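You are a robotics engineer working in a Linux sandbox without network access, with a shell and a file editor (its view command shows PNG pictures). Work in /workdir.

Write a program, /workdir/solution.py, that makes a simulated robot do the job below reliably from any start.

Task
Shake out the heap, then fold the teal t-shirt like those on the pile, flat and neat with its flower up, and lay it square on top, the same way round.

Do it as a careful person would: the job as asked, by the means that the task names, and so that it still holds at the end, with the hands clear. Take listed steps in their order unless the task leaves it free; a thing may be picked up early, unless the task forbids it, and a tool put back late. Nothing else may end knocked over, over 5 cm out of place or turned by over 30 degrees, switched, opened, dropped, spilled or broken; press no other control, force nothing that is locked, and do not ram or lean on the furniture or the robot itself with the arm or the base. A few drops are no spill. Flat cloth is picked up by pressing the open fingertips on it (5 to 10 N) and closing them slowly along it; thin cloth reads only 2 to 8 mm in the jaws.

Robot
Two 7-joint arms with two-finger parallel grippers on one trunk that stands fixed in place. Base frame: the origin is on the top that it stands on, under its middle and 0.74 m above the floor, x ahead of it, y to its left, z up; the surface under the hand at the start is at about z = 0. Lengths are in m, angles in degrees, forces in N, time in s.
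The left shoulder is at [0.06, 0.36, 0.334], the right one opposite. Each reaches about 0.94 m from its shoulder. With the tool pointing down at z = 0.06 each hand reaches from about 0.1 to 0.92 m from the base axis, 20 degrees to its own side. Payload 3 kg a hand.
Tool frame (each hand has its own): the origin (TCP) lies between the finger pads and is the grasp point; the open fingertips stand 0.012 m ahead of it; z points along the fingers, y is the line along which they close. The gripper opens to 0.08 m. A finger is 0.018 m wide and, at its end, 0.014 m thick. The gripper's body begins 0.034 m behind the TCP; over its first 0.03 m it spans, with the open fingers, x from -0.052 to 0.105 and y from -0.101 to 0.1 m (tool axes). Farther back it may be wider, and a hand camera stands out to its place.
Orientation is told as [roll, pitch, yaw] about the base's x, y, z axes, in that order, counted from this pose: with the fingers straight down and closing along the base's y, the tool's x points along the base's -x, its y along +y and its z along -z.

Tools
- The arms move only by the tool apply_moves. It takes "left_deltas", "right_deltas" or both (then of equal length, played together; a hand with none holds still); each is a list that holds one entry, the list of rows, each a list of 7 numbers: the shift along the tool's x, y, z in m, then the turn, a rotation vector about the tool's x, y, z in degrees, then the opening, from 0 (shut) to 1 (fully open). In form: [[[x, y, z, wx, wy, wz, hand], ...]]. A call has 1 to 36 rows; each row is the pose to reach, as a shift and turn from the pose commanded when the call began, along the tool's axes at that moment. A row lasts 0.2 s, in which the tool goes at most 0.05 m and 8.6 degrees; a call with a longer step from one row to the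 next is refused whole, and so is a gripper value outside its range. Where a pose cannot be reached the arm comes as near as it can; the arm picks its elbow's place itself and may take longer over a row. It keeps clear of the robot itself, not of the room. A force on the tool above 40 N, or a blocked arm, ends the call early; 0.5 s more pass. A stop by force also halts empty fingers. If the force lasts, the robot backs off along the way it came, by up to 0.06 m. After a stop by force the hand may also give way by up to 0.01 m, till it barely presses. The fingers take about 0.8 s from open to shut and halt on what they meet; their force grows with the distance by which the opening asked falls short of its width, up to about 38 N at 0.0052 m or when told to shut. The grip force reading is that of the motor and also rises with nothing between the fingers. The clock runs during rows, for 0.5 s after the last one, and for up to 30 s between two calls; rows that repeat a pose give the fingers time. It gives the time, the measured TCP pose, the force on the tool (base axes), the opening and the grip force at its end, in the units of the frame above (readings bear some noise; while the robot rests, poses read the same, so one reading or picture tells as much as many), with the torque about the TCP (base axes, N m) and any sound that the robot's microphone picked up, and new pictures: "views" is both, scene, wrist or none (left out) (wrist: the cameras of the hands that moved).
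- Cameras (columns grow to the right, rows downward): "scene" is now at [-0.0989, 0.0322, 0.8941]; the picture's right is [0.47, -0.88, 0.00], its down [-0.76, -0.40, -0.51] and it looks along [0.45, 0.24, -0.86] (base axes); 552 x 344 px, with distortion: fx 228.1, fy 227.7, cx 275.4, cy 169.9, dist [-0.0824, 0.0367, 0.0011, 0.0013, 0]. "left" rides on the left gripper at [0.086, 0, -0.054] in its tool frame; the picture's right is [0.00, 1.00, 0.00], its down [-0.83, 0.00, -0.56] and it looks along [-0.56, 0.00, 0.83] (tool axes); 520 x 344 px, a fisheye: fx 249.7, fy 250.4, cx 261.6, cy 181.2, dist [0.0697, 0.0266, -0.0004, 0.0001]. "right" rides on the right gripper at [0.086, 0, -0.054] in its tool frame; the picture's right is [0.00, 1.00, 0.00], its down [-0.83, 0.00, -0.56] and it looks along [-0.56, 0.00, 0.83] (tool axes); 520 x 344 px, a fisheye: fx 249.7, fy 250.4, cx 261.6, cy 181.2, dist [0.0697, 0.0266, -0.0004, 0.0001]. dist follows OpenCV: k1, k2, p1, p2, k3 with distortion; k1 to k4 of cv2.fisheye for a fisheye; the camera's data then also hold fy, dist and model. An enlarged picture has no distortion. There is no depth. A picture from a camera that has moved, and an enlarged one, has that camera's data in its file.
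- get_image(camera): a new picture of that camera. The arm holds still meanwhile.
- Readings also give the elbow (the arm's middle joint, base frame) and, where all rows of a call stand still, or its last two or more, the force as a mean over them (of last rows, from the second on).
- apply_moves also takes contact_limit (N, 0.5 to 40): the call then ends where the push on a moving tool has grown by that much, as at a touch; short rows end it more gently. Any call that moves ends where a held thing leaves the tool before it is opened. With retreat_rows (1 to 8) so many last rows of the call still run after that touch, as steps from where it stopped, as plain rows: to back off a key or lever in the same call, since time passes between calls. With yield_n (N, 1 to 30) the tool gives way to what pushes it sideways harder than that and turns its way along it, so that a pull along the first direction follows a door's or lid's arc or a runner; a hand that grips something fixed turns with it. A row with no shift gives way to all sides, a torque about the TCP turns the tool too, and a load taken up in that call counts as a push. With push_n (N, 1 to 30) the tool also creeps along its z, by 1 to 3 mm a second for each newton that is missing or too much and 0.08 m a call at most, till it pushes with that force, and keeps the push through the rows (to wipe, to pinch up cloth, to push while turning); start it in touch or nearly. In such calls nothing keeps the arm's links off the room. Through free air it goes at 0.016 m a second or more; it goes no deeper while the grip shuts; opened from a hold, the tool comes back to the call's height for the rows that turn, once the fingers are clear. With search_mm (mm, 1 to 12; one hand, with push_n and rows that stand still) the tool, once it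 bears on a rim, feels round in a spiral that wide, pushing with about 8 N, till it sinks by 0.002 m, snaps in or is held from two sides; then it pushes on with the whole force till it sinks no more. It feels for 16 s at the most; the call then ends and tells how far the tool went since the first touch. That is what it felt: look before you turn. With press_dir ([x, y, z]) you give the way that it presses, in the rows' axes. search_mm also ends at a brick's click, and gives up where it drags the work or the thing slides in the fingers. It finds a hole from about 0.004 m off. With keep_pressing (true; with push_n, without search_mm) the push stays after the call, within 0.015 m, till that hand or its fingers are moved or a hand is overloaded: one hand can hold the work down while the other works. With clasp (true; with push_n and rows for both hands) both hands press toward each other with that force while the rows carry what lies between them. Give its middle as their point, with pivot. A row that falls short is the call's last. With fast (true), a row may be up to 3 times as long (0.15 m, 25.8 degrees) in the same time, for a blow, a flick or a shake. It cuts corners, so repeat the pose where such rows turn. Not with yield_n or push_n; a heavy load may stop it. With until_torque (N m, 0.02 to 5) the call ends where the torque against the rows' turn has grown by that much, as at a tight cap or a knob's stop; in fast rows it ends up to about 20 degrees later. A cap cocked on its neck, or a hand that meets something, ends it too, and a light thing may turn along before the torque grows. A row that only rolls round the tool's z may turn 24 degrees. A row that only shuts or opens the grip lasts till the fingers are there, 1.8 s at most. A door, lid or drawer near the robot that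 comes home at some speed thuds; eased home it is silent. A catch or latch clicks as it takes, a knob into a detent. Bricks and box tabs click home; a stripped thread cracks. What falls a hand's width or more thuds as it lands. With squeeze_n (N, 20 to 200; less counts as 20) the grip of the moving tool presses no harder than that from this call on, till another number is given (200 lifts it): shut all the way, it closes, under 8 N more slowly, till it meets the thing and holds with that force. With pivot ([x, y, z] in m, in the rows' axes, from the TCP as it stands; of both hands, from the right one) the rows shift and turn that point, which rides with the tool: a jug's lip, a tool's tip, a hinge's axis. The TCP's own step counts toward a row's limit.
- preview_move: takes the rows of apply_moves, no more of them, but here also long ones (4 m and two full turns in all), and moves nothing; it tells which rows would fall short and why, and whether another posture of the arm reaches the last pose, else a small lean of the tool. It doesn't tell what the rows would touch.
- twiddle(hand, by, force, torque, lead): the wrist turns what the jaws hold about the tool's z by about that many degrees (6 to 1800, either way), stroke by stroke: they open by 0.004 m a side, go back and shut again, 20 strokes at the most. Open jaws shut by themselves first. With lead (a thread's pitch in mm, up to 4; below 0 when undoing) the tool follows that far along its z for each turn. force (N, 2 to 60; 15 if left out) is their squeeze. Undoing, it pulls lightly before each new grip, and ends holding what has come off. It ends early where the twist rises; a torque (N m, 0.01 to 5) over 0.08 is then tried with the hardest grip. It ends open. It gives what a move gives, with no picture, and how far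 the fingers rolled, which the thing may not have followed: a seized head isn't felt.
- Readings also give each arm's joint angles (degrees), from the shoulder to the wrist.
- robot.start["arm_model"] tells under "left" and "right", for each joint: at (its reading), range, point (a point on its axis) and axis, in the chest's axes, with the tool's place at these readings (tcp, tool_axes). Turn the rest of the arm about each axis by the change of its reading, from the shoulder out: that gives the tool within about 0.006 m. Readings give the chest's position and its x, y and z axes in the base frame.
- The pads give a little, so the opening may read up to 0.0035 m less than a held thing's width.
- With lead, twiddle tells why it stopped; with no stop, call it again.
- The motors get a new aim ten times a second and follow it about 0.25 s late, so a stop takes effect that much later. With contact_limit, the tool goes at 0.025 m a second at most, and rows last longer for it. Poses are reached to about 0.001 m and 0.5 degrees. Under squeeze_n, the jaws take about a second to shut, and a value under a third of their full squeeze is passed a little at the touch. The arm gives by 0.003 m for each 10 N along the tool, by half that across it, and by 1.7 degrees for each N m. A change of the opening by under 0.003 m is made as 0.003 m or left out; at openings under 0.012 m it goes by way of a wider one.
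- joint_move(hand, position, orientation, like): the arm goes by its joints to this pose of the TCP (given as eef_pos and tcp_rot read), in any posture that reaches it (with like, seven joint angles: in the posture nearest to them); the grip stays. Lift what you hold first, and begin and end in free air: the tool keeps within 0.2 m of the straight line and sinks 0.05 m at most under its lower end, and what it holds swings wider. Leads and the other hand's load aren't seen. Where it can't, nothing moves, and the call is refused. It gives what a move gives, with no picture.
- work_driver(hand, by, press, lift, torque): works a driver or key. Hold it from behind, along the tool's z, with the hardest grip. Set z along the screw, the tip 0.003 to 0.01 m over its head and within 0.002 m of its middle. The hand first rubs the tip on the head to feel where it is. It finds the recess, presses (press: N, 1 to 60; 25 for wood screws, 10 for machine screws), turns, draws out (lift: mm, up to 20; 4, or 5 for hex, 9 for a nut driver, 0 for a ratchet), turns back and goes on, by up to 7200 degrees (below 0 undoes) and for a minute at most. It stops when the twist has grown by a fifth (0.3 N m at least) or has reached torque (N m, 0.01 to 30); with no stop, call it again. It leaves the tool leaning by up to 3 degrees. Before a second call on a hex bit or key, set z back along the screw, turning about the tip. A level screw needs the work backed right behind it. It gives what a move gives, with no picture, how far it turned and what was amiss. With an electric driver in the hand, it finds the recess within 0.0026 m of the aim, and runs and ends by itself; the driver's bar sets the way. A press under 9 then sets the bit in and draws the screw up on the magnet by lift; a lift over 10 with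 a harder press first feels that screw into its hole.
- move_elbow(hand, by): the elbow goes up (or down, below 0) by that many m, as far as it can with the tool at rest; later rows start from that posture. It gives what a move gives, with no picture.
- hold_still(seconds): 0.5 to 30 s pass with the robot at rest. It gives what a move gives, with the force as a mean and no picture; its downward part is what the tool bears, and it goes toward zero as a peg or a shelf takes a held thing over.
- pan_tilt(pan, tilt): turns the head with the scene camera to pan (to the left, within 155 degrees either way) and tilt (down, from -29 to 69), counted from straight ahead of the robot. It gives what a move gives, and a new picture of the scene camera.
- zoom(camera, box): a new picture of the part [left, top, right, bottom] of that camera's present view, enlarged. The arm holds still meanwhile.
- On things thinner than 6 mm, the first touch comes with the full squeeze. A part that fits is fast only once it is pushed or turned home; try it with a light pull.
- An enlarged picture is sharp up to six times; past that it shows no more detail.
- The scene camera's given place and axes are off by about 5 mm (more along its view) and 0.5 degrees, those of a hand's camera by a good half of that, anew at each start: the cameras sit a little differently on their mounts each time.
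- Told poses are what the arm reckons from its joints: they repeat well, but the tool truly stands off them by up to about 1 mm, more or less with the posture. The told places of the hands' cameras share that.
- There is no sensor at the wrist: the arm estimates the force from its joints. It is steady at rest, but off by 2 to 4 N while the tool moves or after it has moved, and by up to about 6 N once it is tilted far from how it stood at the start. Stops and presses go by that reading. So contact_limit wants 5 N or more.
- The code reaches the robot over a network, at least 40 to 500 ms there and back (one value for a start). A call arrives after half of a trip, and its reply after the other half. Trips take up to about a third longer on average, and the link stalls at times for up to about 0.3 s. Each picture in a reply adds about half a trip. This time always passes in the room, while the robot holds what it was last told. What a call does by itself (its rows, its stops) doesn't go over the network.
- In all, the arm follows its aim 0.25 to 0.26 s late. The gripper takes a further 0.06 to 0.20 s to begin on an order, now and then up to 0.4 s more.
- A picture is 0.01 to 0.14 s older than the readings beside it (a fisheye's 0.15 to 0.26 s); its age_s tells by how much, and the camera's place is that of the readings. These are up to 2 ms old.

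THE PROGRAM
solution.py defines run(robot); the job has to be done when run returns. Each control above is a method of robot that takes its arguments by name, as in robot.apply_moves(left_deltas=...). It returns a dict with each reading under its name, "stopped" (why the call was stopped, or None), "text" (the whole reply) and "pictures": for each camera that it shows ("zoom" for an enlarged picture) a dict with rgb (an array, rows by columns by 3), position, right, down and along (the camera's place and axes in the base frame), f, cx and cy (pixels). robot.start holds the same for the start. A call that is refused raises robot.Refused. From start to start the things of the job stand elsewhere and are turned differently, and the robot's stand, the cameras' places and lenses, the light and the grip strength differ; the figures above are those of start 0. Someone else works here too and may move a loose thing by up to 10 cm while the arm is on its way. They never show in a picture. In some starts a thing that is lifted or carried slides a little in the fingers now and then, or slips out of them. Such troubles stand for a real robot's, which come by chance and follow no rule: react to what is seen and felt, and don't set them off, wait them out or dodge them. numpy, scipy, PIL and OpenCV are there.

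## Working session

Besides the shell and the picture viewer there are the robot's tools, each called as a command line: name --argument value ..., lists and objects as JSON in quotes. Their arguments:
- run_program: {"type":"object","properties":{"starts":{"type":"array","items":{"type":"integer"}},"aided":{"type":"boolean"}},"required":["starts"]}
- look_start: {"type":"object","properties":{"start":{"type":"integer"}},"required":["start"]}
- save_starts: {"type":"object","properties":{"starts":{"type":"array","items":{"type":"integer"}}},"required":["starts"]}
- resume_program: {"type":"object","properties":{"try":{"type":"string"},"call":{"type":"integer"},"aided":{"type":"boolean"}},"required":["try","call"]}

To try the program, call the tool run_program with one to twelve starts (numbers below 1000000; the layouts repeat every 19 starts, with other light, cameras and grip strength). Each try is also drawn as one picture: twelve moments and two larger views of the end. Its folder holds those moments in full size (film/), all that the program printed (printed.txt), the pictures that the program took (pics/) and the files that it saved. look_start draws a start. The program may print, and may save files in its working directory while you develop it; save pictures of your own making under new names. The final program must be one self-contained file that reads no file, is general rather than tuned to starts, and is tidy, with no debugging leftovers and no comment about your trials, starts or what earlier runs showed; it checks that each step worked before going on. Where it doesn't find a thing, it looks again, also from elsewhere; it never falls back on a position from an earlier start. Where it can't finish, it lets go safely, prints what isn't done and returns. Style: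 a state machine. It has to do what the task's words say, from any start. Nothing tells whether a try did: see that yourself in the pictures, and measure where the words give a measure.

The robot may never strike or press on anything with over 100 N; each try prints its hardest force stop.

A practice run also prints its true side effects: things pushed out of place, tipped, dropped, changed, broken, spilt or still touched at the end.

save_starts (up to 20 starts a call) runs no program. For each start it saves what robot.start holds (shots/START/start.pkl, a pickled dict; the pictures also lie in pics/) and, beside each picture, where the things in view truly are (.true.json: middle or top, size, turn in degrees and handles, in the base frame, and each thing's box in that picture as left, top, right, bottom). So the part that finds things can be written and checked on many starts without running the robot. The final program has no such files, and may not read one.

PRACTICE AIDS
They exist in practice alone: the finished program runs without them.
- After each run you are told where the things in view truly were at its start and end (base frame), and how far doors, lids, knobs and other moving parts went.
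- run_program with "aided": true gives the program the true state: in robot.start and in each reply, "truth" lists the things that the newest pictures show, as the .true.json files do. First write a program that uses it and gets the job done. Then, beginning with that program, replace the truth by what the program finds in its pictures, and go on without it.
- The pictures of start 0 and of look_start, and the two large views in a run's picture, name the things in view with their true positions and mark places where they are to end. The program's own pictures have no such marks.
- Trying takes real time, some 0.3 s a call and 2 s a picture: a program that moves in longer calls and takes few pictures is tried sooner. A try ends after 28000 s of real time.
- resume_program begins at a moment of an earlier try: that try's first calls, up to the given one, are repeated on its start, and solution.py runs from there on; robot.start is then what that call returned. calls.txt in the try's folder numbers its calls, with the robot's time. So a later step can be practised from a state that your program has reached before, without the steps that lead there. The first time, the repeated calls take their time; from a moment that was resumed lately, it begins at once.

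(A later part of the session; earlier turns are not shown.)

```bash
cd /workdir && sed -n 1,450p src/p3.py
```

```text
# ---------------------------------------------------------------- ways for the cloth

def laying_curve(first, last, depth):
    """Places for a held edge that set the hanging cloth's low end down at first and draw it out toward last."""
    shares = ((0.0, 1.08), (0.02, 1.0), (0.125, 0.84), (0.45, 0.51), (0.775, 0.19), (1.0, 0.0))
    stretch = max(1.0, depth / np.linalg.norm(last - first))
    return [at(first + min(1.0, stretch * along) * (last - first), 0.025 + high * (depth - 0.025)) for along, high in shares]


def flap_arc(start, end, height):
    """Places for a held edge that turn a flap over from start to end, where it arrives at a height."""
    top = 0.35 * np.linalg.norm(end - start)
    return [at(start + (0.5 - 0.5 * math.cos(math.pi * s)) * (end - start),
               0.014 * (1 - s) + height * s + top * abs(math.sin(math.pi * s)) ** 0.8) for s in (0.15, 0.3, 0.5, 0.7, 0.85, 1.0)]


def drawbar(packet, held):
    """A packet follows its held point like a trailer: the step to that point from the one that does not slide sideways."""
    lever = held - packet.point(0.45 * packet.length)
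    return lever * (1 + (packet.length ** 2 + packet.width ** 2) / (12 * lever @ lever))


def trailing(bar, places):
    """A packet's spin at each of the places after the first that its held point passes, and the hardest steering."""
    way, spins, steering = angle_of(bar), [], 0.0
    for step in np.diff(places, axis=0):
        off = wrap(angle_of(step) - way)
        way += off - math.degrees(2 * math.atan(math.tan(math.radians(off) / 2) * math.exp(-math.hypot(*step) / math.hypot(*bar))))
        spins.append(way - angle_of(bar))
        steering = max(steering, abs(off))
    return spins, steering


def towing_track(packet, held, goal, posts, far):
    """The (place, spin) for the held point of a packet that draw it to the goal, and its room to posts (x, y, radius).

    The packet is to end up straight also if it follows more promptly, as it does with its front lifted.
    """
    to, wanted = goal.point(*packet.local(held)), wrap(angle_of(goal.along) - angle_of(packet.along))
    bar, distance = drawbar(packet, held), np.linalg.norm(to - held)
    s, tracks = 1 - np.linspace(1, 0, 13)[:, None] ** 1.2, []
    for first, last, lead, trail in itertools.product(range(-50, 51, 10), range(-30, 31, 5), (0.2, 0.45), (0.25, 0.45, 0.65)):
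        knots = [held, held + lead * distance * turned(unit(bar), first), to - trail * distance * turned(unit(bar), wanted + last), to]
        places = np.hstack([(1 - s) ** 3, 3 * s * (1 - s) ** 2, 3 * s * s * (1 - s), s ** 3]) @ knots
        (spins, steering), (prompt, _) = trailing(bar, places), trailing(0.6 * bar, places)
        error = max(abs(spins[-1] - wanted), abs(prompt[-1] - wanted))
        tracks.append((5 * error + 0.2 * steering + max(0.0, steering - 45), list(zip(places[1:], spins))))
    best = math.inf, None, 0.0
    for cost, track in sorted(tracks, key=lambda t: t[0]):
        if cost > best[0]:
            break
        frames = [packet.moved(held, *point) for point in track]
        room = min(min((f.outside(posts) - posts[:, 2]).min(), far - f.corners()[:, 0].max()) for f in frames)
        best = min(best, (cost + 1000 * max(0.0, 0.02 - room), track, room), key=lambda t: t[0])
    return best[1:]


# ---------------------------------------------------------------- the job

BODY_LENGTH = 0.44
SLEEVE_SPAN = 0.41
PACKET_HEIGHT = 0.021
ROUNDING = 0.014
EASY = 10.0
LEANS = [np.zeros(2)] + [size * heading(way) for size in (12, 24) for way in range(0, 360, 45)]
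ALL_YAWS = range(-150, 181, 30)


class Missed(Trouble):
    """A pinch came up empty; the shirt lies as it did."""


class Job:
    """The state machine: each state does one step, checks it and returns the next state."""

    def __init__(self, robot):
        self.rig = Rig(robot)
        self.room = self.rig.room
        self.middle = self.reach = self.laid_to = self.allowance = 0.0
        self.holder = None
        self.passes = self.spreads = self.nudges = self.stackings = self.misses = 0
        self.shirt = self.patch = self.chest = None
        self.packet = self.flower = self.ears = self.goal = None
        self.sides_left = []

    def run(self):
        state, troubles = self.survey, 0
        while state:
            try:
                state, self.misses = state(), 0
            except (Trouble, ValueError, IndexError, cv2.error) as trouble:
                print(f"{state.__name__}: {trouble}")
                troubles += 1
                if troubles > 20 or self.stackings > 3:
                    return self.give_up()
                self.misses += 1
                if not isinstance(trouble, Missed) or self.misses > 2:
                    state = self.recover
        print("The shirt lies folded on the pile.")

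    # ------------------------------------------------------------ ways and looks

    def home(self, hand):
        return np.array([0.42, 0.34 + 0.3 * self.middle if hand == "left" else self.middle - 0.36, 0.36]), down()

    @staticmethod
    def backed_off(place, axes):
        return place - 0.07 * axes[:, 2], axes

    def lean(self, hand, place):
        """How the wrist has to lean at a place: out near the shoulder, and back near the far edge."""
        out = place[:2] - self.rig.arms[hand].shoulder
        lean = unit(out) * np.interp(np.linalg.norm(out), [0.15, 0.2, 0.27, 0.34, 0.72, 0.86], [42, 33, 18, 0, 0, -22])
        return lean - np.interp(self.room.far - place[0], [0.05, 0.21], [32, 0]) * AHEAD[:2]

    def best(self, offers, purpose):
        ways = self.rig.choose(offers)
        if ways is None and self.rig.raise_elbows(offers):
            ways = self.rig.choose(offers)
        if ways is None:
            raise Trouble(f"there is no room to {purpose}")
        return ways

    def ways_home(self, hand):
        """Offers of ways to the home pose: first clear of the spot, then straight or as the joints would go."""
        arm, (place, axes), home = self.rig.arms[hand], self.rig.pose[hand], self.home(hand)
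        rise = 0.05 * UP * (place[2] < 0.13)
        out = at(unit(place[:2] - arm.shoulder), 0.0)
        shares = np.array([0.25, 0.5, 0.75])
        offers = []
        for shift, righted in itertools.product((
                0 * UP, 0.1 * UP, -0.1 * AHEAD, 0.12 * UP - 0.08 * AHEAD, 0.08 * (UP + out), 0.25 * UP, 0.12 * SIDE[hand] * ACROSS,
                0.12 * (SIDE[hand] * ACROSS - AHEAD), 0.15 * (UP + out)), (0.0, 0.7)[:1 + (-0.97 < axes[2, 2] < -0.6)]):
            clear = place + rise + shift, blend(axes, down(yaw_of(axes)), righted)
            joints = arm.solve(self.rig.joints(hand)[None], clear[0][None], clear[1][None], 20)[0][0]
            swing = arm.tool_at(np.outer(1 - shares, joints) + np.outer(shares, arm.upright(*home)))
            straight = [(clear[0] + s * (home[0] - clear[0]), blend(clear[1], home[1], s)) for s in shares]
            mixed = [(p, r) for (p, _), (_, r) in zip(straight, swing)]
            offers += [(cost + 100 * np.linalg.norm(shift), [clear, *way, (*home, 1.0)])
                       for cost, way in ((0, straight), (3, mixed), (6, swing))]
        return offers

    def park(self, hands=HANDS):
        """Brings the hands home: together along easy ways if there are such, else one by one and by their joints."""
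        rig = self.rig
        away = [h for h in hands if np.linalg.norm(rig.place(h) - self.home(h)[0]) > 0.01]
        together = away and rig.choose({h: self.ways_home(h) for h in away}, EASY)
        if together:
            rig.move(together, speed=0.4)
        for hand in sorted(away, key=lambda h: not rig.clear_swing(h, rig.arms[h].upright(*self.home(h)))):
            for points in (1, 2, 3, 5):
                if rig.swing(hand, *self.home(hand)):
                    break
                offers = [(cost, way[:points]) for cost, way in self.ways_home(hand)]
                rig.move(self.best({hand: offers}, "bring a hand home"), speed=0.4)
        if shut := [h for h in away if rig.grip[h] < 1.0]:
            rig.set_jaws(shut, JAW)

    def overhead(self, spot, height, yaws=(90, -90), aside=0.0):
        """A hand camera's picture of a spot from above, and one from so far aside; that hand then goes home."""
        rig = self.rig
        for hand in sorted(HANDS, key=lambda h: abs(np.linalg.norm(spot[:2] - rig.arms[h].shoulder) - 0.45) + 0.04 * SIDE[h]):
            offers = []
            for yaw, tilt, step in itertools.product(yaws, (22, 10, 34, 46, -2), {aside, -aside}):
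                axes = down(yaw, tilt)
                sight = axes @ turn(ACROSS, -22)[:, 2]
                place = spot + sight * height / sight[2] - axes @ HAND_CAMERA
                stands = [(place, axes, 1.0), (place + step * axes[:, 1],)][:1 + bool(aside)]
                offers.append((abs(tilt - 22) + 0.02 * abs(yaw + 45 * SIDE[hand]), stands + [self.home(hand)]))
            if way := rig.choose({hand: offers}):
                views = []
                for stand in way[hand][:-1]:
                    rig.move({hand: [stand]}, speed=0.4, rest=1)
                    views.append(rig.picture(hand))
                self.park([hand])
                return views
        raise Trouble("there is no room to look from above")

    def look_at_shirt(self, spot, height=0.52, yaws=(90, -90), z=0.006):
        """The shirt as it lies on the free top, about a spot."""
        for rise in (0.0, 0.05, 0.1):
            found = patches(self.overhead(at(spot, 0.0), height + rise, yaws)[0], z, self.room.bounds(), self.room.pile)
            if found and found[0].whole:
                return found[0]
            if found:
                box = found[0].box_along(AHEAD[:2])
                spot, yaws = box.middle(), (0, 20, -20) if box.width > box.length + 0.1 else yaws
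        raise Trouble("the shirt is not to be seen")

    def seen(self, spot):
        """The newest picture's patch of the shirt if nothing has been done to it since, or else a new one."""
        patch, self.patch = self.patch or self.look_at_shirt(spot), None
        return patch

    # ------------------------------------------------------------ pinching and laying

    def pinch_offer(self, cost, spot, axes, onward, floor=0.0):
        """An offer of a way down to a pinch, on by some places or poses, and back off."""
        low = at(spot, floor + tip_height(axes)), axes
        way = [self.backed_off(*low), low] + [point if isinstance(point, tuple) else (point, axes) for point in onward]
        return cost, way + [self.backed_off(*way[-1])]

    @staticmethod
    def attitudes(yaws, tilts=(0, 10, -10, 20, -20, 30, 40)):
        """(cost, axes) for each (cost, yaw), tilted as need be."""
        return [(cost + 0.5 * abs(tilt), down(yaw, tilt)) for (cost, yaw), tilt in itertools.product(yaws, tilts)]

    @staticmethod
    def yaws_across(direction, skews=(0, 12, -12, 24, -24)):
        """(cost, yaw) for jaws that close along a direction, either way round."""
        return [(abs(skew), wrap(angle_of(direction) + flip + skew)) for flip in (90, -90) for skew in skews]

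    def scoops(self, out, roll):
        """(cost, axes) for jaws that close over an edge that faces the way out, with the outer finger lower."""
        return [(cost, turn(at(left_of(out), 0.0), roll) @ axes)
                for cost, axes in self.attitudes(self.yaws_across(out, [0]), (0, 15, -15, 30, 45))]

    def pinch(self, ways, opening, inward=None, thickness=0.008):
        """Presses the open fingertips on the cloth at each way's second point and closes them slowly along it.

        At an edge the hand follows the closing jaws by the step inward, so that the outer finger scoops the edge up.
        """
        rig, share = self.rig, opening / JAW
        starts = {h: (p + thickness * r[:, 2] / r[2, 2], r) for h, (_, (p, r), *_) in ways.items()}
        rig.move({h: [(*way[0], share)] for h, way in ways.items()}, speed=0.4)
        bias = max(-rig.axes(h)[:, 2] @ rig.now[h + "_contact_force"] for h in ways)
        rig.move({h: [start] for h, start in starts.items()}, speed=0.2)
        paths = {}
        for hand, (place, axes) in starts.items():
            shift = 0.001 * axes[:, 0]
            if inward is not None:
                shift = np.linalg.norm(inward) * at(unit(axes[:2, 1] * (axes[:2, 1] @ inward)), 0.0)
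            closing = [(place + shift * min(1, k / 4) + 0.0003 * (k % 2) * axes[:, 0], axes, max(0.0, share * (1 - k / 4)))
                       for k in range(1, 7)]
            paths[hand] = [(place, axes, share)] * (6 + round(500 * (thickness - 0.005))) + closing
        try:
            rig.play(paths, push_n=float(7 + np.clip(bias, 0, 3)))
            if not all(rig.holds(h) for h in ways):
                raise Trouble("the jaws are empty")
        except Trouble as trouble:
            self.let_go(list(ways))
            raise Missed(f"a pinch failed: {trouble}") from trouble

    def let_go(self, hands, opening=0.028, sweeps=None):
        """Opens the jaws, brushes the freed edge on with the hands that have a step in sweeps, and draws them back."""
        rig = self.rig
        rig.set_jaws(hands, opening)
        offers = {h: [] for h in hands}
        for hand, retreat in itertools.product(hands, (0.0, 0.03, 0.06)):
            (place, held), step = rig.pose[hand], (sweeps or {}).get(hand, np.zeros(2))
            for share, pitch in itertools.product((1.0, 0.75, 0.5, 0.0), (0, 10, 20, 30)) if step.any() else [(1.0, 0)]:
                axes = turn(ACROSS, -pitch) @ held
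                end = place + at(share * step, tip_height(axes, opening) - tip_height(held, opening))
                offers[hand].append((120 * (1 - share) + 150 * retreat + 0.3 * pitch,
                                     [(end, axes), self.backed_off(end - retreat * AHEAD, axes)]))
        if ways := rig.choose(offers):
            if sweeps:
                rig.move({h: way[:1] for h, way in ways.items()}, speed=0.1)
            rig.move({h: way[1:] for h, way in ways.items()}, speed=0.2)
        self.park(hands)

    def laying(self, apart, depth, first, last, lift=(), spin=0.0):
        """The hands' ways to hang the cloth over first and to lay it out to last.

        They go there by the places in lift and turn by spin; apart is the step from the right hand to the left.
        """
        self.rig.raise_elbows(HANDS, 25)
        for stretch in (1.0, 0.8, 0.6):
            offers = {h: [] for h in HANDS}
            for hand, twist, extra in itertools.product(HANDS, (0, 25, -25, 50, -50, 80, -80), LEANS):
                aside, held = SIDE[hand] * apart / 2, self.rig.axes(hand)
                way = [(p, leaning(yaw_of(held) + spin + twist, self.lean(hand, p) + extra))
                       for p in laying_curve(last + stretch * (first - last) + aside, last + aside, depth)]
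                place, axes = way.pop()
                way.append((at(place, max(place[2], tip_height(axes, 0.04) + 0.008)), axes))
                way[:0] = [(p[hand], blend(held, way[0][1], k / len(lift))) for k, p in enumerate(lift)]
                cost = 0.3 * abs(twist) + 0.5 * np.linalg.norm(extra) + max(0.0, -extra @ unit(aside))
                offers[hand].append((cost, way + [(at(place, tip_height(axes) + 0.003),), self.backed_off(*way[-1])]))
            if ways := self.rig.choose(offers):
                return {h: w[:len(lift) + 1] for h, w in ways.items()}, {h: w[len(lift) + 1:-2] for h, w in ways.items()}
        raise Trouble("there is no room to lay the shirt out")

    def lay(self, ways):
        rig = self.rig
        rig.move(ways, speed=0.2, ease=3)
        self.laid_to = rig.place("left")[0]
        self.let_go(HANDS, 0.04)

    def shake(self, hands):
        rig = self.rig
        rises = (-0.08, -0.08, 0.0, 0.0, -0.08, -0.08, 0.0, 0.0)
        rig.play({h: [(rig.place(h) + rise * UP, rig.axes(h), 0.0) for rise in rises] for h in hands}, fast=True)

    def on_axis(self, x, span=0.0):
        """The spot x ahead in the middle of the free top, with room beside the pile for hands that are a span apart."""
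        return np.array([x, min(self.middle, self.room.pile.corners()[:, 1].min() - 0.05 - span / 2)])

    @staticmethod
    def pair(centre, apart, z):
        return {h: at(centre + SIDE[h] * apart / 2, z) for h in HANDS}

    # ------------------------------------------------------------ states: finding things

    def survey(self):
        """Measures the top's edges and finds the pile."""
        rig, room = self.rig, self.room
        self.park()
        views = []
        for pan, tilt in ((45, 58), (0, 62), (25, 45), (-35, 62), (70, 62)):
            views.append(rig.head_view(pan, tilt))
            far, left = table_edges(views)
            if left and len(views) > 1:
                break
        else:
            raise Trouble("the edges of the top are not to be seen")
        room.far, room.left = far, left
        seen = [p for pic in views for p in patches(pic, 0.04, room.bounds())]
        seen.sort(key=lambda p: (as_folded(p) is None, -p.centre[1]))
        spots = [p.centre for p in seen if as_folded(p)][:1]
        if not spots and left > 0.65:
            spots.append(np.array([0.2, 0.55]))
        for spot in spots + [p.centre for p in seen] + [np.array([0.45, y]) for y in np.arange(-0.4, left - 0.15, 0.3)]:
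            if self.measure_pile(spot):
                return self.grab
        raise Trouble("the pile is not to be seen")

    def correct_edges(self, pic):
        """Takes the top's edges from a hand camera's picture, as far as it shows them: it is truer than the head's."""
        room = self.room
        room.far, room.left = (new if new and abs(new - old) < 0.03 else old
                               for new, old in zip(table_edges([pic]), (room.far, room.left)))

    def measure_pile(self, spot):
        """Finds the pile near a spot and, at first, how many shirts high it is."""
        room = self.room
        z = (room.pile_top or 2 * PACKET_HEIGHT) - ROUNDING
        for height in (0.34, 0.44):
            views = self.overhead(at(spot, z), height, ALL_YAWS, 0.0 if room.pile else 0.13)
            found = [p for p in patches(views[0], z, room.bounds())
                     if np.linalg.norm(p.centre - spot) < (0.13 if room.pile else 0.25) and as_folded(p)]
            if not found:
                continue
            if room.pile is None:
                self.correct_edges(views[0])
            top = room.pile_top or PACKET_HEIGHT * max(2, round(flower_height(found[0], views[1], room.bounds()) / PACKET_HEIGHT + 0.3))
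            patch = Patch(views[0], found[0].outline, top - ROUNDING)
            if pile := as_folded(patch):
                room.pile, room.pile_top = pile, top
                self.chest = pile.length - pile.local(patch.flower())[0]
                self.middle = min(0.0, pile.corners()[:, 1].min() - 0.215)
                return True
        return False

    def find_shirt(self):
        """Where to take hold of the loose shirt, and the height of what it lies on."""
        room = self.room
        for pan, tilt in ((0, 62), (45, 58), (-40, 62)):
            found = patches(self.rig.head_view(pan, tilt), 0.03, room.bounds(), room.pile)
            if found and found[0].area > 0.005:
                break
        for spot in [p.centre for p in found[:1]] + [room.pile.middle(), self.on_axis(0.4)]:
            found = patches(self.overhead(at(spot, 0.03), 0.42, ALL_YAWS)[0], 0.03, room.bounds(), room.pile)
            for hold in [p.thickest() for p in found[:1] if p.area > 0.003]:
                if room.pile.outside(hold) > 0.045 and np.linalg.norm(hold - spot) < 0.25:
                    return hold, 0.0
        return room.pile.middle(), room.pile_top

    # ------------------------------------------------------------ states: shaking out

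    def hang_place(self, z):
        return at(self.on_axis(min(0.45, self.room.far - 0.29)), z)

    def grab(self):
        """Takes the heap by its top, or else pinches the shirt wherever it lies."""
        rig = self.rig
        self.park()
        spot, floor = self.find_shirt()
        attitudes = self.attitudes([(0.1 * abs(yaw), yaw) for yaw in ALL_YAWS])
        for hand in sorted(HANDS, key=lambda h: abs(np.linalg.norm(spot - rig.arms[h].shoulder) - 0.52)):
            offers = [(cost, [(at(spot, 0.2), axes), (at(spot, floor + 0.02 + tip_height(axes)),), (at(spot, 0.3),),
                              self.home(hand)]) for cost, axes in attitudes]
            ways = rig.choose({hand: offers})
            if ways:
                break
        else:
            raise Trouble("the shirt lies out of reach")
        above = ways[hand][0]
        rig.move({hand: [above]}, speed=0.4, rest=1)
        found = patches(rig.picture(hand), floor + 0.04, self.room.bounds(), None if floor else self.room.pile)
        if not any(p.covers(spot[None])[0] for p in found):
            raise Missed("the shirt is no longer under the hand")
        if self.holder is None:
            rig.move({hand: [(at(spot, floor + 0.055),)]})
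            rig.set_jaws([hand], 0.0)
        if not rig.holds(hand):
            self.pinch({hand: self.pinch_offer(0, spot, above[1], [], floor)[1]}, 0.05, thickness=0.015)
        self.holder = hand
        return self.hang

    def hang(self):
        """Lifts what one hand holds over the free top and shakes it."""
        rig, hand = self.rig, self.holder
        (place, axes), top = rig.pose[hand], self.hang_place(0.66)
        offers = []
        for yaw, out, lean in itertools.product(range(-90, 91, 30), (0.0, 0.06), (0, 25, 50)):
            up = at(place + out * AHEAD, max(place[2], 0.3))
            via = at((up + top) / 2 + (0.03 + out) * AHEAD, max(place[2], 0.5))
            last = leaning(yaw, lean * unit(rig.arms[hand].shoulder - top[:2]))
            offers.append((0.1 * abs(wrap(yaw - yaw_of(axes))) + 0.2 * abs(yaw + 45 * SIDE[hand]) + 100 * out + 0.3 * lean,
                           [(up,), (via, blend(axes, last, 0.5)), (top, last)]))
        rig.move(self.best({hand: offers}, "lift the shirt"), speed=0.35, ease=4)
        self.shake([hand])
        rig.head_view(angle_of(top + 0.1 * AHEAD), 50)
        self.passes = self.spreads = 0
        return self.take_lowest

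    def take_lowest(self):
        """The free hand takes the lowest tip of the hanging shirt."""
        rig, hand = self.rig, OTHER[self.holder]
        grip, scene = rig.place(self.holder), rig.close_view()
        outline = hanging_outline(scene, grip)
        if outline is None or not rig.holds(self.holder):
            raise Trouble("nothing hangs from the hand")
        low = np.clip(on_plane(scene, outline, grip, AHEAD)[:, 2].min() + 0.04, grip[2] - 0.45, grip[2] - 0.2)
        for rise in (0.0, 0.09, -0.06, 0.04):
            offers = []
            for azimuth, pitch in itertools.product((105, 90, 120, 75, 60), (15, 0, -12)):
                axes = level(-azimuth * SIDE[hand], pitch)
                stand = at(grip, low + rise + 0.003 * (15 - pitch)) - 0.19 * axes[:, 2] * [1, 1, 0]
                step = 0.05 * axes[:, 1] * np.sign(axes[0, 1])
                offers.append((0.2 * abs(azimuth - 100) + 0.6 * (15 - pitch),
                               [(stand + step, axes, 1.0), (stand - step,), (at(grip, low),)]))
            way = rig.choose({hand: offers})
            if way is None:
                continue
            views = []
            for point in way[hand][:2]:
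                rig.move({hand: [point]}, speed=0.4, rest=1, views="wrist")
                views.append(rig.now["pictures"][hand])
            tip = lowest_tip(rig.close_view(), *views, grip)
            if tip is not None and self.take_tip(hand, tip):
                self.passes += 1
                self.reach = grip[2] - tip[2]
                if self.passes > 5:
                    raise Trouble("the shirt does not come to hang by its corners")
                return self.spread_by_corners if self.passes > 1 and self.reach > 0.385 else self.pass_over
        raise Trouble("the lowest tip was not caught")
```

```bash
cd /workdir && sed -n 450,890p src/p3.py
```

```text
    def take_tip(self, hand, tip):
        rig = self.rig
        offers = []
        for azimuth, pitch in itertools.product((105, 90, 120, 75, 60), (15, 0, -12)):
            axes = level(-azimuth * SIDE[hand], pitch)
            change = Rotation.from_matrix(rig.axes(hand).T @ axes).magnitude()
            offers.append((30 * change, [(tip - 0.09 * axes[:, 2], axes), (tip + 0.003 * axes[:, 2],)]))
        way = rig.choose({hand: offers})
        if way is None:
            return False
        rig.move(way, ease=1)
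        rig.set_jaws([hand], 0.0)
        if not rig.holds(hand):
            rig.move({hand: [(rig.place(hand) - 0.14 * rig.axes(hand)[:, 2], None, 1.0)]})
        return rig.holds(hand)

    def pass_over(self):
        """The lower hand rises with its tip, and the upper one lets go."""
        rig, old, new = self.rig, self.holder, OTHER[self.holder]

        def beside(hand, out, z):
            return self.hang_place(z) + out * SIDE[hand] * ACROSS

        offers = {old: [], new: []}
        for azimuth in (100, 85, 115, 70):
            cost, lets, takes = 0.3 * abs(azimuth - 100), -azimuth * SIDE[old], -azimuth * SIDE[new]
            offers[old].append((cost, [(beside(old, 0.13, 0.58), level(lets, -50)), (beside(old, 0.12, 0.63), level(lets, -10))]))
            offers[new].append((cost, [(beside(new, 0.07, 0.53), level(takes, 0)), (beside(new, 0.0, 0.78), level(takes, -20))]))
        rig.move(self.best(offers, "change hands"), speed=0.35, ease=3)
        rig.set_jaws([old], JAW)
        self.holder = new
        rig.move({old: [(beside(old, 0.21, 0.58),), (beside(old, 0.2, 0.42),)]}, speed=0.35, rest=2)
        return self.take_lowest

    # ------------------------------------------------------------ states: spreading

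    def spread_by_corners(self):
        """Draws the two held corners apart and lays the shirt out, so that its free sleeve trails."""
        rig, span = self.rig, self.reach + 0.05
        first = min(0.58, self.room.far - 0.15)
        halfway = self.pair(self.on_axis(first - 0.08, span), (span - 0.08) * ACROSS[:2], 0.45)
        rig.move(self.best({h: [(0.3 * abs(azimuth - 100), [(halfway[h], level(-azimuth * SIDE[h], -50))])
                                for azimuth in (100, 115, 130, 85, 70)] for h in HANDS}, "open the shirt"), speed=0.35)
        hang, lay = self.laying(span * ACROSS[:2], 0.28, self.on_axis(first, span), self.on_axis(max(0.25, first - 0.29), span))
        rig.move(hang, speed=0.3, ease=3)
        self.lay(lay)
        return self.examine

    def examine(self):
        """Goes on by the hem of what was laid out if that lies open, or else by the sleeves."""
        self.patch = self.look_at_shirt(self.on_axis(self.laid_to + 0.14))
        self.correct_edges(self.patch.pic)
        self.shirt = open_hem(self.patch)
        self.spreads += 1
        if self.shirt is None and self.spreads > 3:
            raise Trouble("the hem does not come to lie open")
        return self.spread_by_hem if self.shirt else self.spread_by_sleeves

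    def lay_anew(self, spots, span, depth, first, last, spin=0.0):
        """Pinches the shirt at two spots, hangs it by them, turns it by spin and lays it out from first to last."""
        lift = [{h: at(spots[h], 0.1) for h in HANDS}, self.pair(self.on_axis(min(0.43, self.room.far - 0.27)), (span - 0.04) * ACROSS[:2], 0.33)]
        if spin:
            lift += [self.pair(self.hang_place(0.0)[:2], span * heading(90 + spin * share), depth + 0.07) for share in (0.33, 0.67)]
        attitudes = self.attitudes([(0.15 * abs(yaw + spin / 3), yaw) for yaw in range(-90, 91, 30)])
        self.pinch(self.best({h: [self.pinch_offer(cost, spots[h], axes, [p[h] for p in lift[:2]]) for cost, axes in attitudes]
                              for h in HANDS}, "pinch the sleeves"), 0.04)
        hang, lay = self.laying(span * heading(90 + spin), depth, first, last, lift, spin)
        self.rig.move(hang, speed=0.3, ease=4, rest=3)
        self.lay(lay)

    def spread_by_sleeves(self):
        """Pinches the trailing tip and the held corner that is farther from it, and lays the shirt out by them."""
        patch = self.seen(self.on_axis(self.laid_to + 0.14))
        tip = patch.edge[np.argmax(patch.edge[:, 0])]
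        xs, ys = patch.edge.T
        ends = {h: patch.edge[np.argmax(SIDE[h] * ys - 0.5 * np.abs(xs - self.laid_to))] for h in HANDS}
        keeper = max(HANDS, key=lambda h: np.linalg.norm(ends[h] - tip))
        spots = {h: p + 0.025 * patch.inward(p) for h, p in ((keeper, ends[keeper]), (OTHER[keeper], tip))}
        span = min(SLEEVE_SPAN, np.linalg.norm(spots["left"] - spots["right"]) + 0.05)
        first = min(0.62, self.room.far - 0.1)
        self.lay_anew(spots, span, 0.35, self.on_axis(first, span), self.on_axis(max(0.22, first - 0.36), span))
        return self.examine

    def spread_by_hem(self):
        """Hangs the shirt by its hem, shakes it and lays it down away from the robot, the same side up."""
        rig, patch = self.rig, self.seen(self.shirt.point(0.2))
        shirt = self.shirt = as_body(patch, self.shirt.along, 0.16) or open_hem(patch)
        self.spreads += 1
        if shirt is None or self.spreads > 9:
            raise Trouble("the shirt does not come to lie flat")
        ways = self.ways_by_hem(*(shirt.point(patch.end(shirt, edge + inward) + 0.018, edge + inward)
                                  for edge, inward in zip(patch.sides(shirt, 0.03), (0.028, -0.028))))
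        if ways is None:
            self.patch = patch
            return self.spread_by_shoulders
        self.pinch(ways, 0.04)
        rig.move({h: way[2:-1] for h, way in ways.items()}, ease=3)
        self.shake(HANDS)
        last = self.on_axis(np.clip(self.room.far - 0.085, 0.57, 0.68))
        hang, lay = self.laying((rig.place("left") - rig.place("right"))[:2], BODY_LENGTH - 0.015, last - 0.42 * AHEAD[:2], last)
        rig.move(hang, ease=4, rest=2)
        self.lay(lay)
        self.shirt = Frame(last, -AHEAD[:2])
        return self.check_flat

    def ways_by_hem(self, left, right):
        """The hands' ways to pinch the hem at two spots and to hang it across before the robot, or None."""
        shirt, spots, apart, top = self.shirt, {"left": left, "right": right}, left - right, self.hang_place(0.0)[:2]
        spin = wrap(90.0 - angle_of(apart))
        if abs(spin) > 120:
            return None
        lift = []
        for k, (centre, z) in enumerate(((shirt.point(0.07), 0.11), (shirt.point(0.16), 0.33), (top, 0.48), (top, 0.54))):
            step = turned(apart, spin * k / 3)
            lift.append(self.pair((min(centre[0], self.room.far - 0.16 - abs(step[0]) / 2), centre[1]), step, z))
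        offers = {h: [] for h in HANDS}
        for hand, (cost, axes) in itertools.product(HANDS, self.attitudes(self.yaws_across(apart, (0, 15, -15, 35, -35, 60, -60)))):
            yaw = yaw_of(axes) + spin
            if abs(yaw) < 135:
                poses = [(places[hand], blend(axes, down(np.clip(yaw, -75, 75)), k / 3)) for k, places in enumerate(lift)]
                offers[hand].append(self.pinch_offer(cost + max(0.0, abs(yaw) - 75), spots[hand], axes, poses))
        return self.rig.choose(offers)

    def check_flat(self):
        """Checks that the shirt lies face down at its full length, with the collar in the middle."""
        patch = self.patch = self.look_at_shirt(self.shirt.point(0.2))
        shirt = as_body(patch, self.shirt.along, 0.2)
        if patch.flower_area > 0.0015:
            return self.turn_over
        if shirt is None:
            return self.spread_by_shoulders
        us, vs = shirt.local(patch.edge)
        neck = vs[us > shirt.length - 0.025]
        neck = (neck.min() + neck.max()) / 2
        shoulders = np.ptp(patch.sides(shirt, shirt.length - 0.08))
        if patch.flower_area > 0.0003 or shirt.length < BODY_LENGTH - 0.025 or abs(neck) > 0.03 or shoulders < 0.28:
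            return self.spread_by_shoulders
        shirt.along = unit(shirt.point(shirt.length, neck) - shirt.origin)
        self.shirt, self.sides_left, self.allowance = shirt, [1.0, -1.0], 0.0
        return self.fold_side

    def shoulders(self):
        """The spots where the hands take the open shirt by its shoulders, and their span."""
        patch = self.seen(self.shirt.point(0.2))
        us, vs = self.shirt.local(patch.edge)
        tips = [patch.edge[np.argmax(np.where(np.abs(vs) < 0.19, us + side * vs, -1))] for side in (1, -1)]
        spots = {h: tip + 0.025 * patch.inward(tip) for h, tip in zip(HANDS, sorted(tips, key=lambda p: -p[1]))}
        return spots, np.linalg.norm(spots["left"] - spots["right"])

    def spread_by_shoulders(self):
        """Lets the hem hang free and lays the shirt out again."""
        first = min(0.63, self.room.far - 0.09)
        self.lay_anew(*self.shoulders(), 0.38, self.on_axis(first), self.on_axis(max(0.22, first - 0.4)))
        return self.examine

    def turn_over(self):
        """Lays the shirt on its face, across the top, where its hem can be taken from the other side."""
        first = self.on_axis(min(0.42, self.room.far - 0.31)) + 0.16 * ACROSS[:2]
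        last = np.array([first[0], max(first[1] - 0.36, -0.33)])
        self.lay_anew(*self.shoulders(), 0.38, first, last, -90.0)
        self.shirt = Frame(first, -ACROSS[:2])
        self.patch = self.look_at_shirt(self.shirt.point(0.17), yaws=ALL_YAWS)
        return self.spread_by_hem

    # ------------------------------------------------------------ states: folding

    def crease(self, u):
        """How far from the middle a side fold is to run: it closes in toward the hem, which goes underneath."""
        return self.room.pile.width / 2 + np.interp(u, [0.0, self.shirt.length], [-0.004, self.allowance])

    def excess(self, patch, side, stations):
        """How far the cloth reaches beyond a side's crease at some stations along the shirt."""
        return np.array([side * patch.sides(self.shirt, u)[side > 0] - self.crease(u) for u in stations])

    def side_offers(self, patch, side, hands, leans, inset):
        """Offers for one hand to turn over the sleeve, taken within by the inset, and for the other the hem corner.

        After a pinch that missed, both take hold farther from the edge.
        """
        shirt, offers = self.shirt, {h: [] for h in hands}
        inward = -side * left_of(shirt.along)
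        corner = max(shirt.point(0.0, side * v)[0] for v in (0.04, 0.14))
        stations = ((shirt.length - 0.105, inset, 0.041, 0.037),
                    (max(0.03, corner - self.room.far + 0.09) + 0.5 * inset, 0.0, 0.013, 0.025))
        for hand, (u, within, short, height) in zip(hands, stations):
            edge = side * patch.sides(shirt, u)[side > 0] - within - 0.012 * self.misses
            spot = shirt.point(u, side * (edge - 0.005))
            arc = flap_arc(spot + 0.012 * inward, shirt.point(u, side * (2 * self.crease(u) - edge + short)), height)
            for lean, (cost, axes) in itertools.product(leans, self.attitudes(self.yaws_across(inward), (0, 10, -10, 20, -20))):
                last = leaning(0.0, lean * unit(self.rig.arms[hand].shoulder - arc[-1][:2])) @ TOOL_DOWN @ axes
                poses = [(p + 0.0003 * lean * k / 5 * UP, blend(axes, last, k / 5)) for k, p in enumerate(arc)]
                offers[hand].append(self.pinch_offer(cost + 0.5 * lean, spot, axes, poses))
        return offers

    def take_up_slack(self, hand, side):
        """Draws the held flap on if the hand's camera shows its crease well outside its line."""
        rig, inward = self.rig, at(-side * left_of(self.shirt.along), 0.0)
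        stations = self.shirt.local(rig.place(hand))[0] + np.array([0.0, 0.01, 0.02])
        for patch in patches(rig.picture(hand), 0.008, self.room.bounds(), self.room.pile)[:1]:
            excess = np.median(self.excess(patch, side, stations))
            way = {hand: [(rig.place(hand) + min(0.05, 2 * (excess - 0.016)) * inward,)]}
            if excess > 0.028 and rig.safe(way):
                rig.move(way, speed=0.1)

    def fold_side(self):
        """Folds one side in, by its hem corner and its sleeve; the second side makes up for the first one's error."""
        shirt, side = self.shirt, self.sides_left[0]
        patch = self.seen(shirt.middle())
        inward = -side * left_of(shirt.along)
        order = HANDS if inward[1] > 0 else HANDS[::-1]
        for inset, leans, hands in itertools.product((0.0, 0.025, 0.05), ((0,), (0, 15, 30)), (order, order[::-1])):
            if ways := self.rig.choose(self.side_offers(patch, side, hands, leans, inset)):
                break
        else:
            raise Trouble("there is no room to fold the side")
        self.pinch(ways, 0.035, 0.012 * inward)
        self.rig.move({h: way[2:-1] for h, way in ways.items()}, speed=0.15)
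        self.take_up_slack(hands[0], side)
        self.let_go(HANDS, sweeps={hands[1]: 0.015 * inward})
        patch = self.patch = self.look_at_shirt(shirt.middle())
        stations = np.linspace(0.03, shirt.length - 0.05, 12)
        errors = self.excess(patch, side, stations)
        if np.abs(errors).max() > 0.035:
            raise Trouble("a side fold is not straight")
        self.sides_left.pop(0)
        if self.sides_left:
            self.allowance = np.clip(-0.7 * errors[7:].mean(), -0.012, 0.012)
            return self.fold_side
        widths = np.array([np.ptp(patch.sides(shirt, u)) for u in stations[6:]]) - self.room.pile.width
        if widths.min() < -0.034 or widths.max() > 0.024:
            raise Trouble("the sides are not folded to the pile's width")
        return self.fold_half

    def fold_half(self):
        """Lifts the shirt by its shoulders, which draws the hem away from the wall, and lays them over the hem."""
        rig, shirt = self.rig, self.shirt
        patch = self.seen(shirt.middle())
        onward, top = -shirt.along, shirt.local(patch.edge)[0].max()
        right, left = patch.sides(shirt, top - 0.05)
        across = (left + right) / 2
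        back = Frame(shirt.point(top, across), onward)
        edge = np.column_stack(back.local(patch.edge))
        spots = {h: edge[np.argmax(edge @ [-1, 1.5 * SIDE[h]])] + [0.012, -0.011 * SIDE[h]] for h in HANDS}
        hem = Frame(shirt.point(patch.end(shirt, across) + 0.125, np.mean(patch.sides(shirt, 0.17))), shirt.along)
        overhang = np.clip(2 * self.room.pile.length + 0.024 - top + patch.end(shirt, across), 0.02, 0.038)
        over = ((-0.15, 0.195), (-0.1, 0.155), (-0.05, 0.1), (-0.015, 0.052), (0.0, 0.036), (0.055, 0.038))
        offers = {h: [] for h in HANDS}
        for hand, skew, pitch in itertools.product(HANDS, (0, 15, 30, 45, 60), (-20, -10, 0, 15, 30)):
            u, v = spots[hand]
            places = [at(back.point(u + s, v), z) for s, z in ((0.02, 0.12), (0.035, 0.255))]
            places += [at(hem.point(u + 0.018 - overhang - s, -v), z) for s, z in over]
            for cost, axes in self.scoops(turned(shirt.along, -skew * SIDE[hand]), 5):
                poses = [(p, turn(ACROSS, -np.interp(k, [1, 5, 6, 7], [0, pitch, pitch, pitch + 20])) @ axes) for k, p in enumerate(places)]
                offers[hand].append(self.pinch_offer(2 * cost + 0.3 * abs(skew - 15) + 0.4 * pitch, back.point(u, v), axes, poses, 0.003))
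        ways = self.best(offers, "fold the collar over")
        self.pinch(ways, 0.046, 0.014 * onward, 0.01)
        rig.move({h: way[2:4] for h, way in ways.items()}, speed=0.15, rest=2, views="wrist")
        ends = [p.end(hem, v) for h in HANDS for p in patches(rig.now["pictures"][h], 0.005, self.room.bounds(), self.room.pile)[:1]
                for v in (-0.02, 0.0, 0.02)]
        ends = [u for u in ends if abs(u) < 0.06]
        shift = at(np.median(ends or [0.0]) * hem.along, 0.0)
        rig.move({h: [(p + shift, r) for p, r in way[4:-2]] for h, way in ways.items()}, speed=0.15)
        self.let_go(HANDS, sweeps=dict.fromkeys(HANDS, 0.055 * onward))
        self.packet, self.goal = Frame(hem.point(0.2) + shift[:2], onward, 0.22), None
        return self.check_packet

    def check_packet(self):
        """Checks that the packet has its flower up and is as square and as large as those on the pile."""
        pile, spot, self.packet = self.room.pile, self.packet.middle(), None
        patch = self.look_at_shirt(spot, 0.38, ALL_YAWS, PACKET_HEIGHT)
        packet, flowers = as_folded(patch), patch.flowers()
        if not (packet and flowers):
            raise Trouble("the packet is not square")
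        if max(abs(packet.length - pile.length - 0.002), abs(packet.width - pile.width - 0.004)) > 0.018:
            raise Trouble("the packet is not of the pile's size")
        middle, spin, roundness = flowers[0]
        u, v = packet.local(middle)
        if roundness < 0.89 or abs(v) > 0.016 or abs(packet.length - u - self.chest + 0.008) > 0.022:
            raise Trouble("the top of the packet does not lie smooth and straight")
        sides = np.array([patch.sides(packet, u) for u in np.arange(0.02, packet.length - 0.035, 0.01)])
        if ((sides - np.median(sides, 0)) * [-1, 1]).max() > 0.012:
            raise Trouble("something sticks out of the packet")
        if not self.measure_pile(pile.middle()):
            raise Trouble("the pile is not to be seen")
        pile, edge = self.room.pile, np.column_stack(packet.local(patch.edge))
        self.packet, self.nudges = packet, 0
        self.flower = (u, v), spin - angle_of(packet.along)
        self.ears = {side: edge[np.argmax(edge @ [-1, side])] for side in (1, -1)}
        self.goal = Frame(pile.point((pile.length - packet.length) / 2 + 0.005), pile.along, packet.length, packet.width)
        return self.tow

    # ------------------------------------------------------------ states: stacking

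    def ear(self, packet, side):
        """The point that the jaws come to hold at the left (1) or right (-1) corner of the fold, and the way in there."""
        return packet.point(*self.ears[side] + [0.02, -0.011 * side]), turned(packet.along, -45 * side)

    def misfits(self, packet):
        """How far the corners of the packet are from their places, along and across the pile."""
        return np.abs(np.subtract(self.goal.local(packet.corners()), self.goal.local(self.goal.corners())))

    def drawing_way(self, packet, ear, track):
        """A hand and its way to pinch a packet by an ear and to draw it along a track; None if there is no room.

        On the way the ear is held high, so that the packet comes onto the pile without pushing it along.
        """
        room, top, (held, bite) = self.room, self.room.pile_top, self.ear(packet, ear)
        floor = top - 0.004 if room.pile.outside(held) < 0.005 else 0.0
        heights = [min(np.interp(np.linalg.norm(p - track[-1][0]), [0.0, 0.075], [top + 0.03, top + 0.105]),
                       np.interp(room.pile.outside(p), [0.0, 0.03, 0.12], [top + 0.105, top + 0.05, 0.03]),
                       floor + 0.028 + 0.6 * np.linalg.norm(p - held)) for p, _ in track]
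        for hand in sorted(HANDS, key=lambda h: np.linalg.norm(track[-1][0] - self.rig.arms[h].shoulder)):
            offers = []
            for skew, share, twist in itertools.product((0, 20, -20, 40, -40), (0.0, 0.5, 1.0), (0, 25, -25)):
                spot = packet.point(*self.ears[ear]) + 0.011 * bite + 0.006 * turned(bite, skew)
                for cost, axes in self.scoops(-turned(bite, skew), 8):
                    onward = [at(held, floor + 0.028)] + [
                        (at(place, z), leaning(0.0, share * self.lean(hand, place)) @ TOOL_DOWN @ turn(UP, spin + twist * k / len(track)) @ axes)
                        for k, ((place, spin), z) in enumerate(zip(track, heights))]
                    offers.append(self.pinch_offer(cost + 0.3 * abs(skew) + 0.8 * abs(twist) + 10 * share, spot, axes, onward, floor + 0.004))
            for clearance in (0.022, 0.01, 0.0):
                room.pile_top = top + clearance
                ways = self.rig.choose({hand: offers})
                room.pile_top = top
                if ways:
                    return hand, ways[hand]
        return None

    def draw(self, ear, track):
        """Draws the packet along a track by an ear; tells whether there was room for that."""
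        rig, packet, (held, bite) = self.rig, self.packet, self.ear(self.packet, ear)
        hand, way = self.drawing_way(packet, ear, track) or (None, None)
        if hand is None:
            return False
        self.pinch({hand: way}, 0.045, 0.018 * bite, 0.016)
        try:
            rig.move({hand: way[2:-1]}, speed=0.15)
        finally:
            place, spin = min([(held, 0.0)] + track, key=lambda point: np.linalg.norm(point[0] - rig.place(hand)[:2]))
            self.packet = packet.moved(held, place, spin)
        self.let_go([hand], 0.04)
        return True

    def tow(self):
        """Draws the packet onto the pile by the corner of its fold that points there.

        It stops short if the other corner can be reached there: a short pull on that sets the packet square.
        """
        packet, goal = self.packet, self.goal
        side = int(np.sign(packet.local(goal.middle())[1]))
        posts = np.array([at(arm.shoulder, FOOT) for arm in self.rig.arms.values()] + [MAST[0, [0, 1, 3]]])
        last = unit(drawbar(goal, self.ear(goal, -side)[0]))
        held = self.ear(goal, side)[0]
        for short, spin in ((0.09, 0), (0.065, 0), (0.125, 0), (0.15, 0), (0.04, 0), (0.0, 9), (0.0, 0)):
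            stage = goal.moved(held, held - short * last, side * spin)
            track, room = towing_track(packet, self.ear(packet, side)[0], stage, posts, self.room.far)
            if room < -0.005 or short and not any(self.drawing_way(stage, *pull) for pull in self.pulls(stage)):
                continue
            if self.draw(side, track):
                return self.check_stack
        raise Trouble("there is no room to bring the packet to the pile")

    def check_stack(self):
        """Finds the packet on the pile by its flower, and checks that it lies square with nothing sticking out."""
        packet, top, (place, petal) = self.packet, self.room.pile_top, self.flower
        self.packet, expected = None, packet.point(*place)
        pic = self.overhead(at(expected, top), 0.38, ALL_YAWS)[0]
        stack = min(patches(pic, top + 0.01, self.room.bounds()), key=lambda p: np.linalg.norm(p.centre - expected))
        flowers = [f for f in Patch(pic, stack.outline, top + PACKET_HEIGHT).flowers() if np.linalg.norm(f[0] - expected) < 0.06]
        if not flowers:
            raise Trouble("the flower does not show")
        middle, spin, roundness = min(flowers, key=lambda f: np.linalg.norm(f[0] - expected))
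        packet = packet.moved(expected, middle + 0.005 * packet.along, (spin - petal - angle_of(packet.along) + 36) % 72 - 36)
        if self.nudges < 3 and self.misfits(packet).max() > 0.019 and self.pulls(packet):
            self.packet = packet
            return self.nudge
        if self.misfits(packet).max() > 0.024 or self.goal.outside(stack.edge).max() > 0.03 or roundness < 0.83:
            self.stackings += 1
            raise Trouble("the packet does not lie smooth and square on the pile")
        return None

    def pulls(self, packet):
        """The (ear, track) of straight pulls that would bring the packet clearly nearer to its place, the best first."""
        found = []
        for ear in self.ears:
            held, options = self.ear(packet, ear)[0], []
            bar = drawbar(packet, held)
            for steering, length in itertools.product(range(-50, 51, 10), np.arange(0.01, 0.2, 0.005)):
                places = held + np.linspace(0, length, 5)[:, None] * turned(unit(bar), steering)
                track = list(zip(places[1:], trailing(bar, places)[0]))
                options.append((np.linalg.norm(self.misfits(packet.moved(held, *track[-1]))), ear, track))
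            found.append(min(options, key=lambda option: option[0]))
        return [pull[1:] for pull in sorted(found) if pull[0] < 0.75 * np.linalg.norm(self.misfits(packet))]

    def nudge(self):
        """Pulls the packet the rest of its way."""
        self.nudges += 1
        if not any(self.draw(*pull) for pull in self.pulls(self.packet)):
            self.nudges = 3
        return self.check_stack

    # ------------------------------------------------------------ states: trouble

    def recover(self):
        """Goes on with the packet if there is one, else from one hand's hold of the shirt or from wherever that lies."""
        rig = self.rig
        self.patch = None
        holding = [h for h in HANDS if rig.holds(h) and not self.packet][:1]
        free = [h for h in HANDS if h not in holding]
        rig.set_jaws(free, 0.03)
        self.park(free)
        if self.room.pile is None:
            return self.survey
        if holding:
            self.holder = holding[0]
            return self.hang
        if self.packet:
            return self.check_stack if self.goal and self.room.pile.outside(self.packet.corners()).min() < 0.02 else self.check_packet
        self.measure_pile(self.room.pile.middle())
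        return self.grab

    def give_up(self):
        try:
            self.rig.set_jaws(HANDS, JAW)
            self.park()
        except Trouble as trouble:
            print(f"The hands could not be drawn back: {trouble}")
        print("Not done: the shirt does not lie folded on the pile.")


def run(robot):
    Job(robot).run()
```

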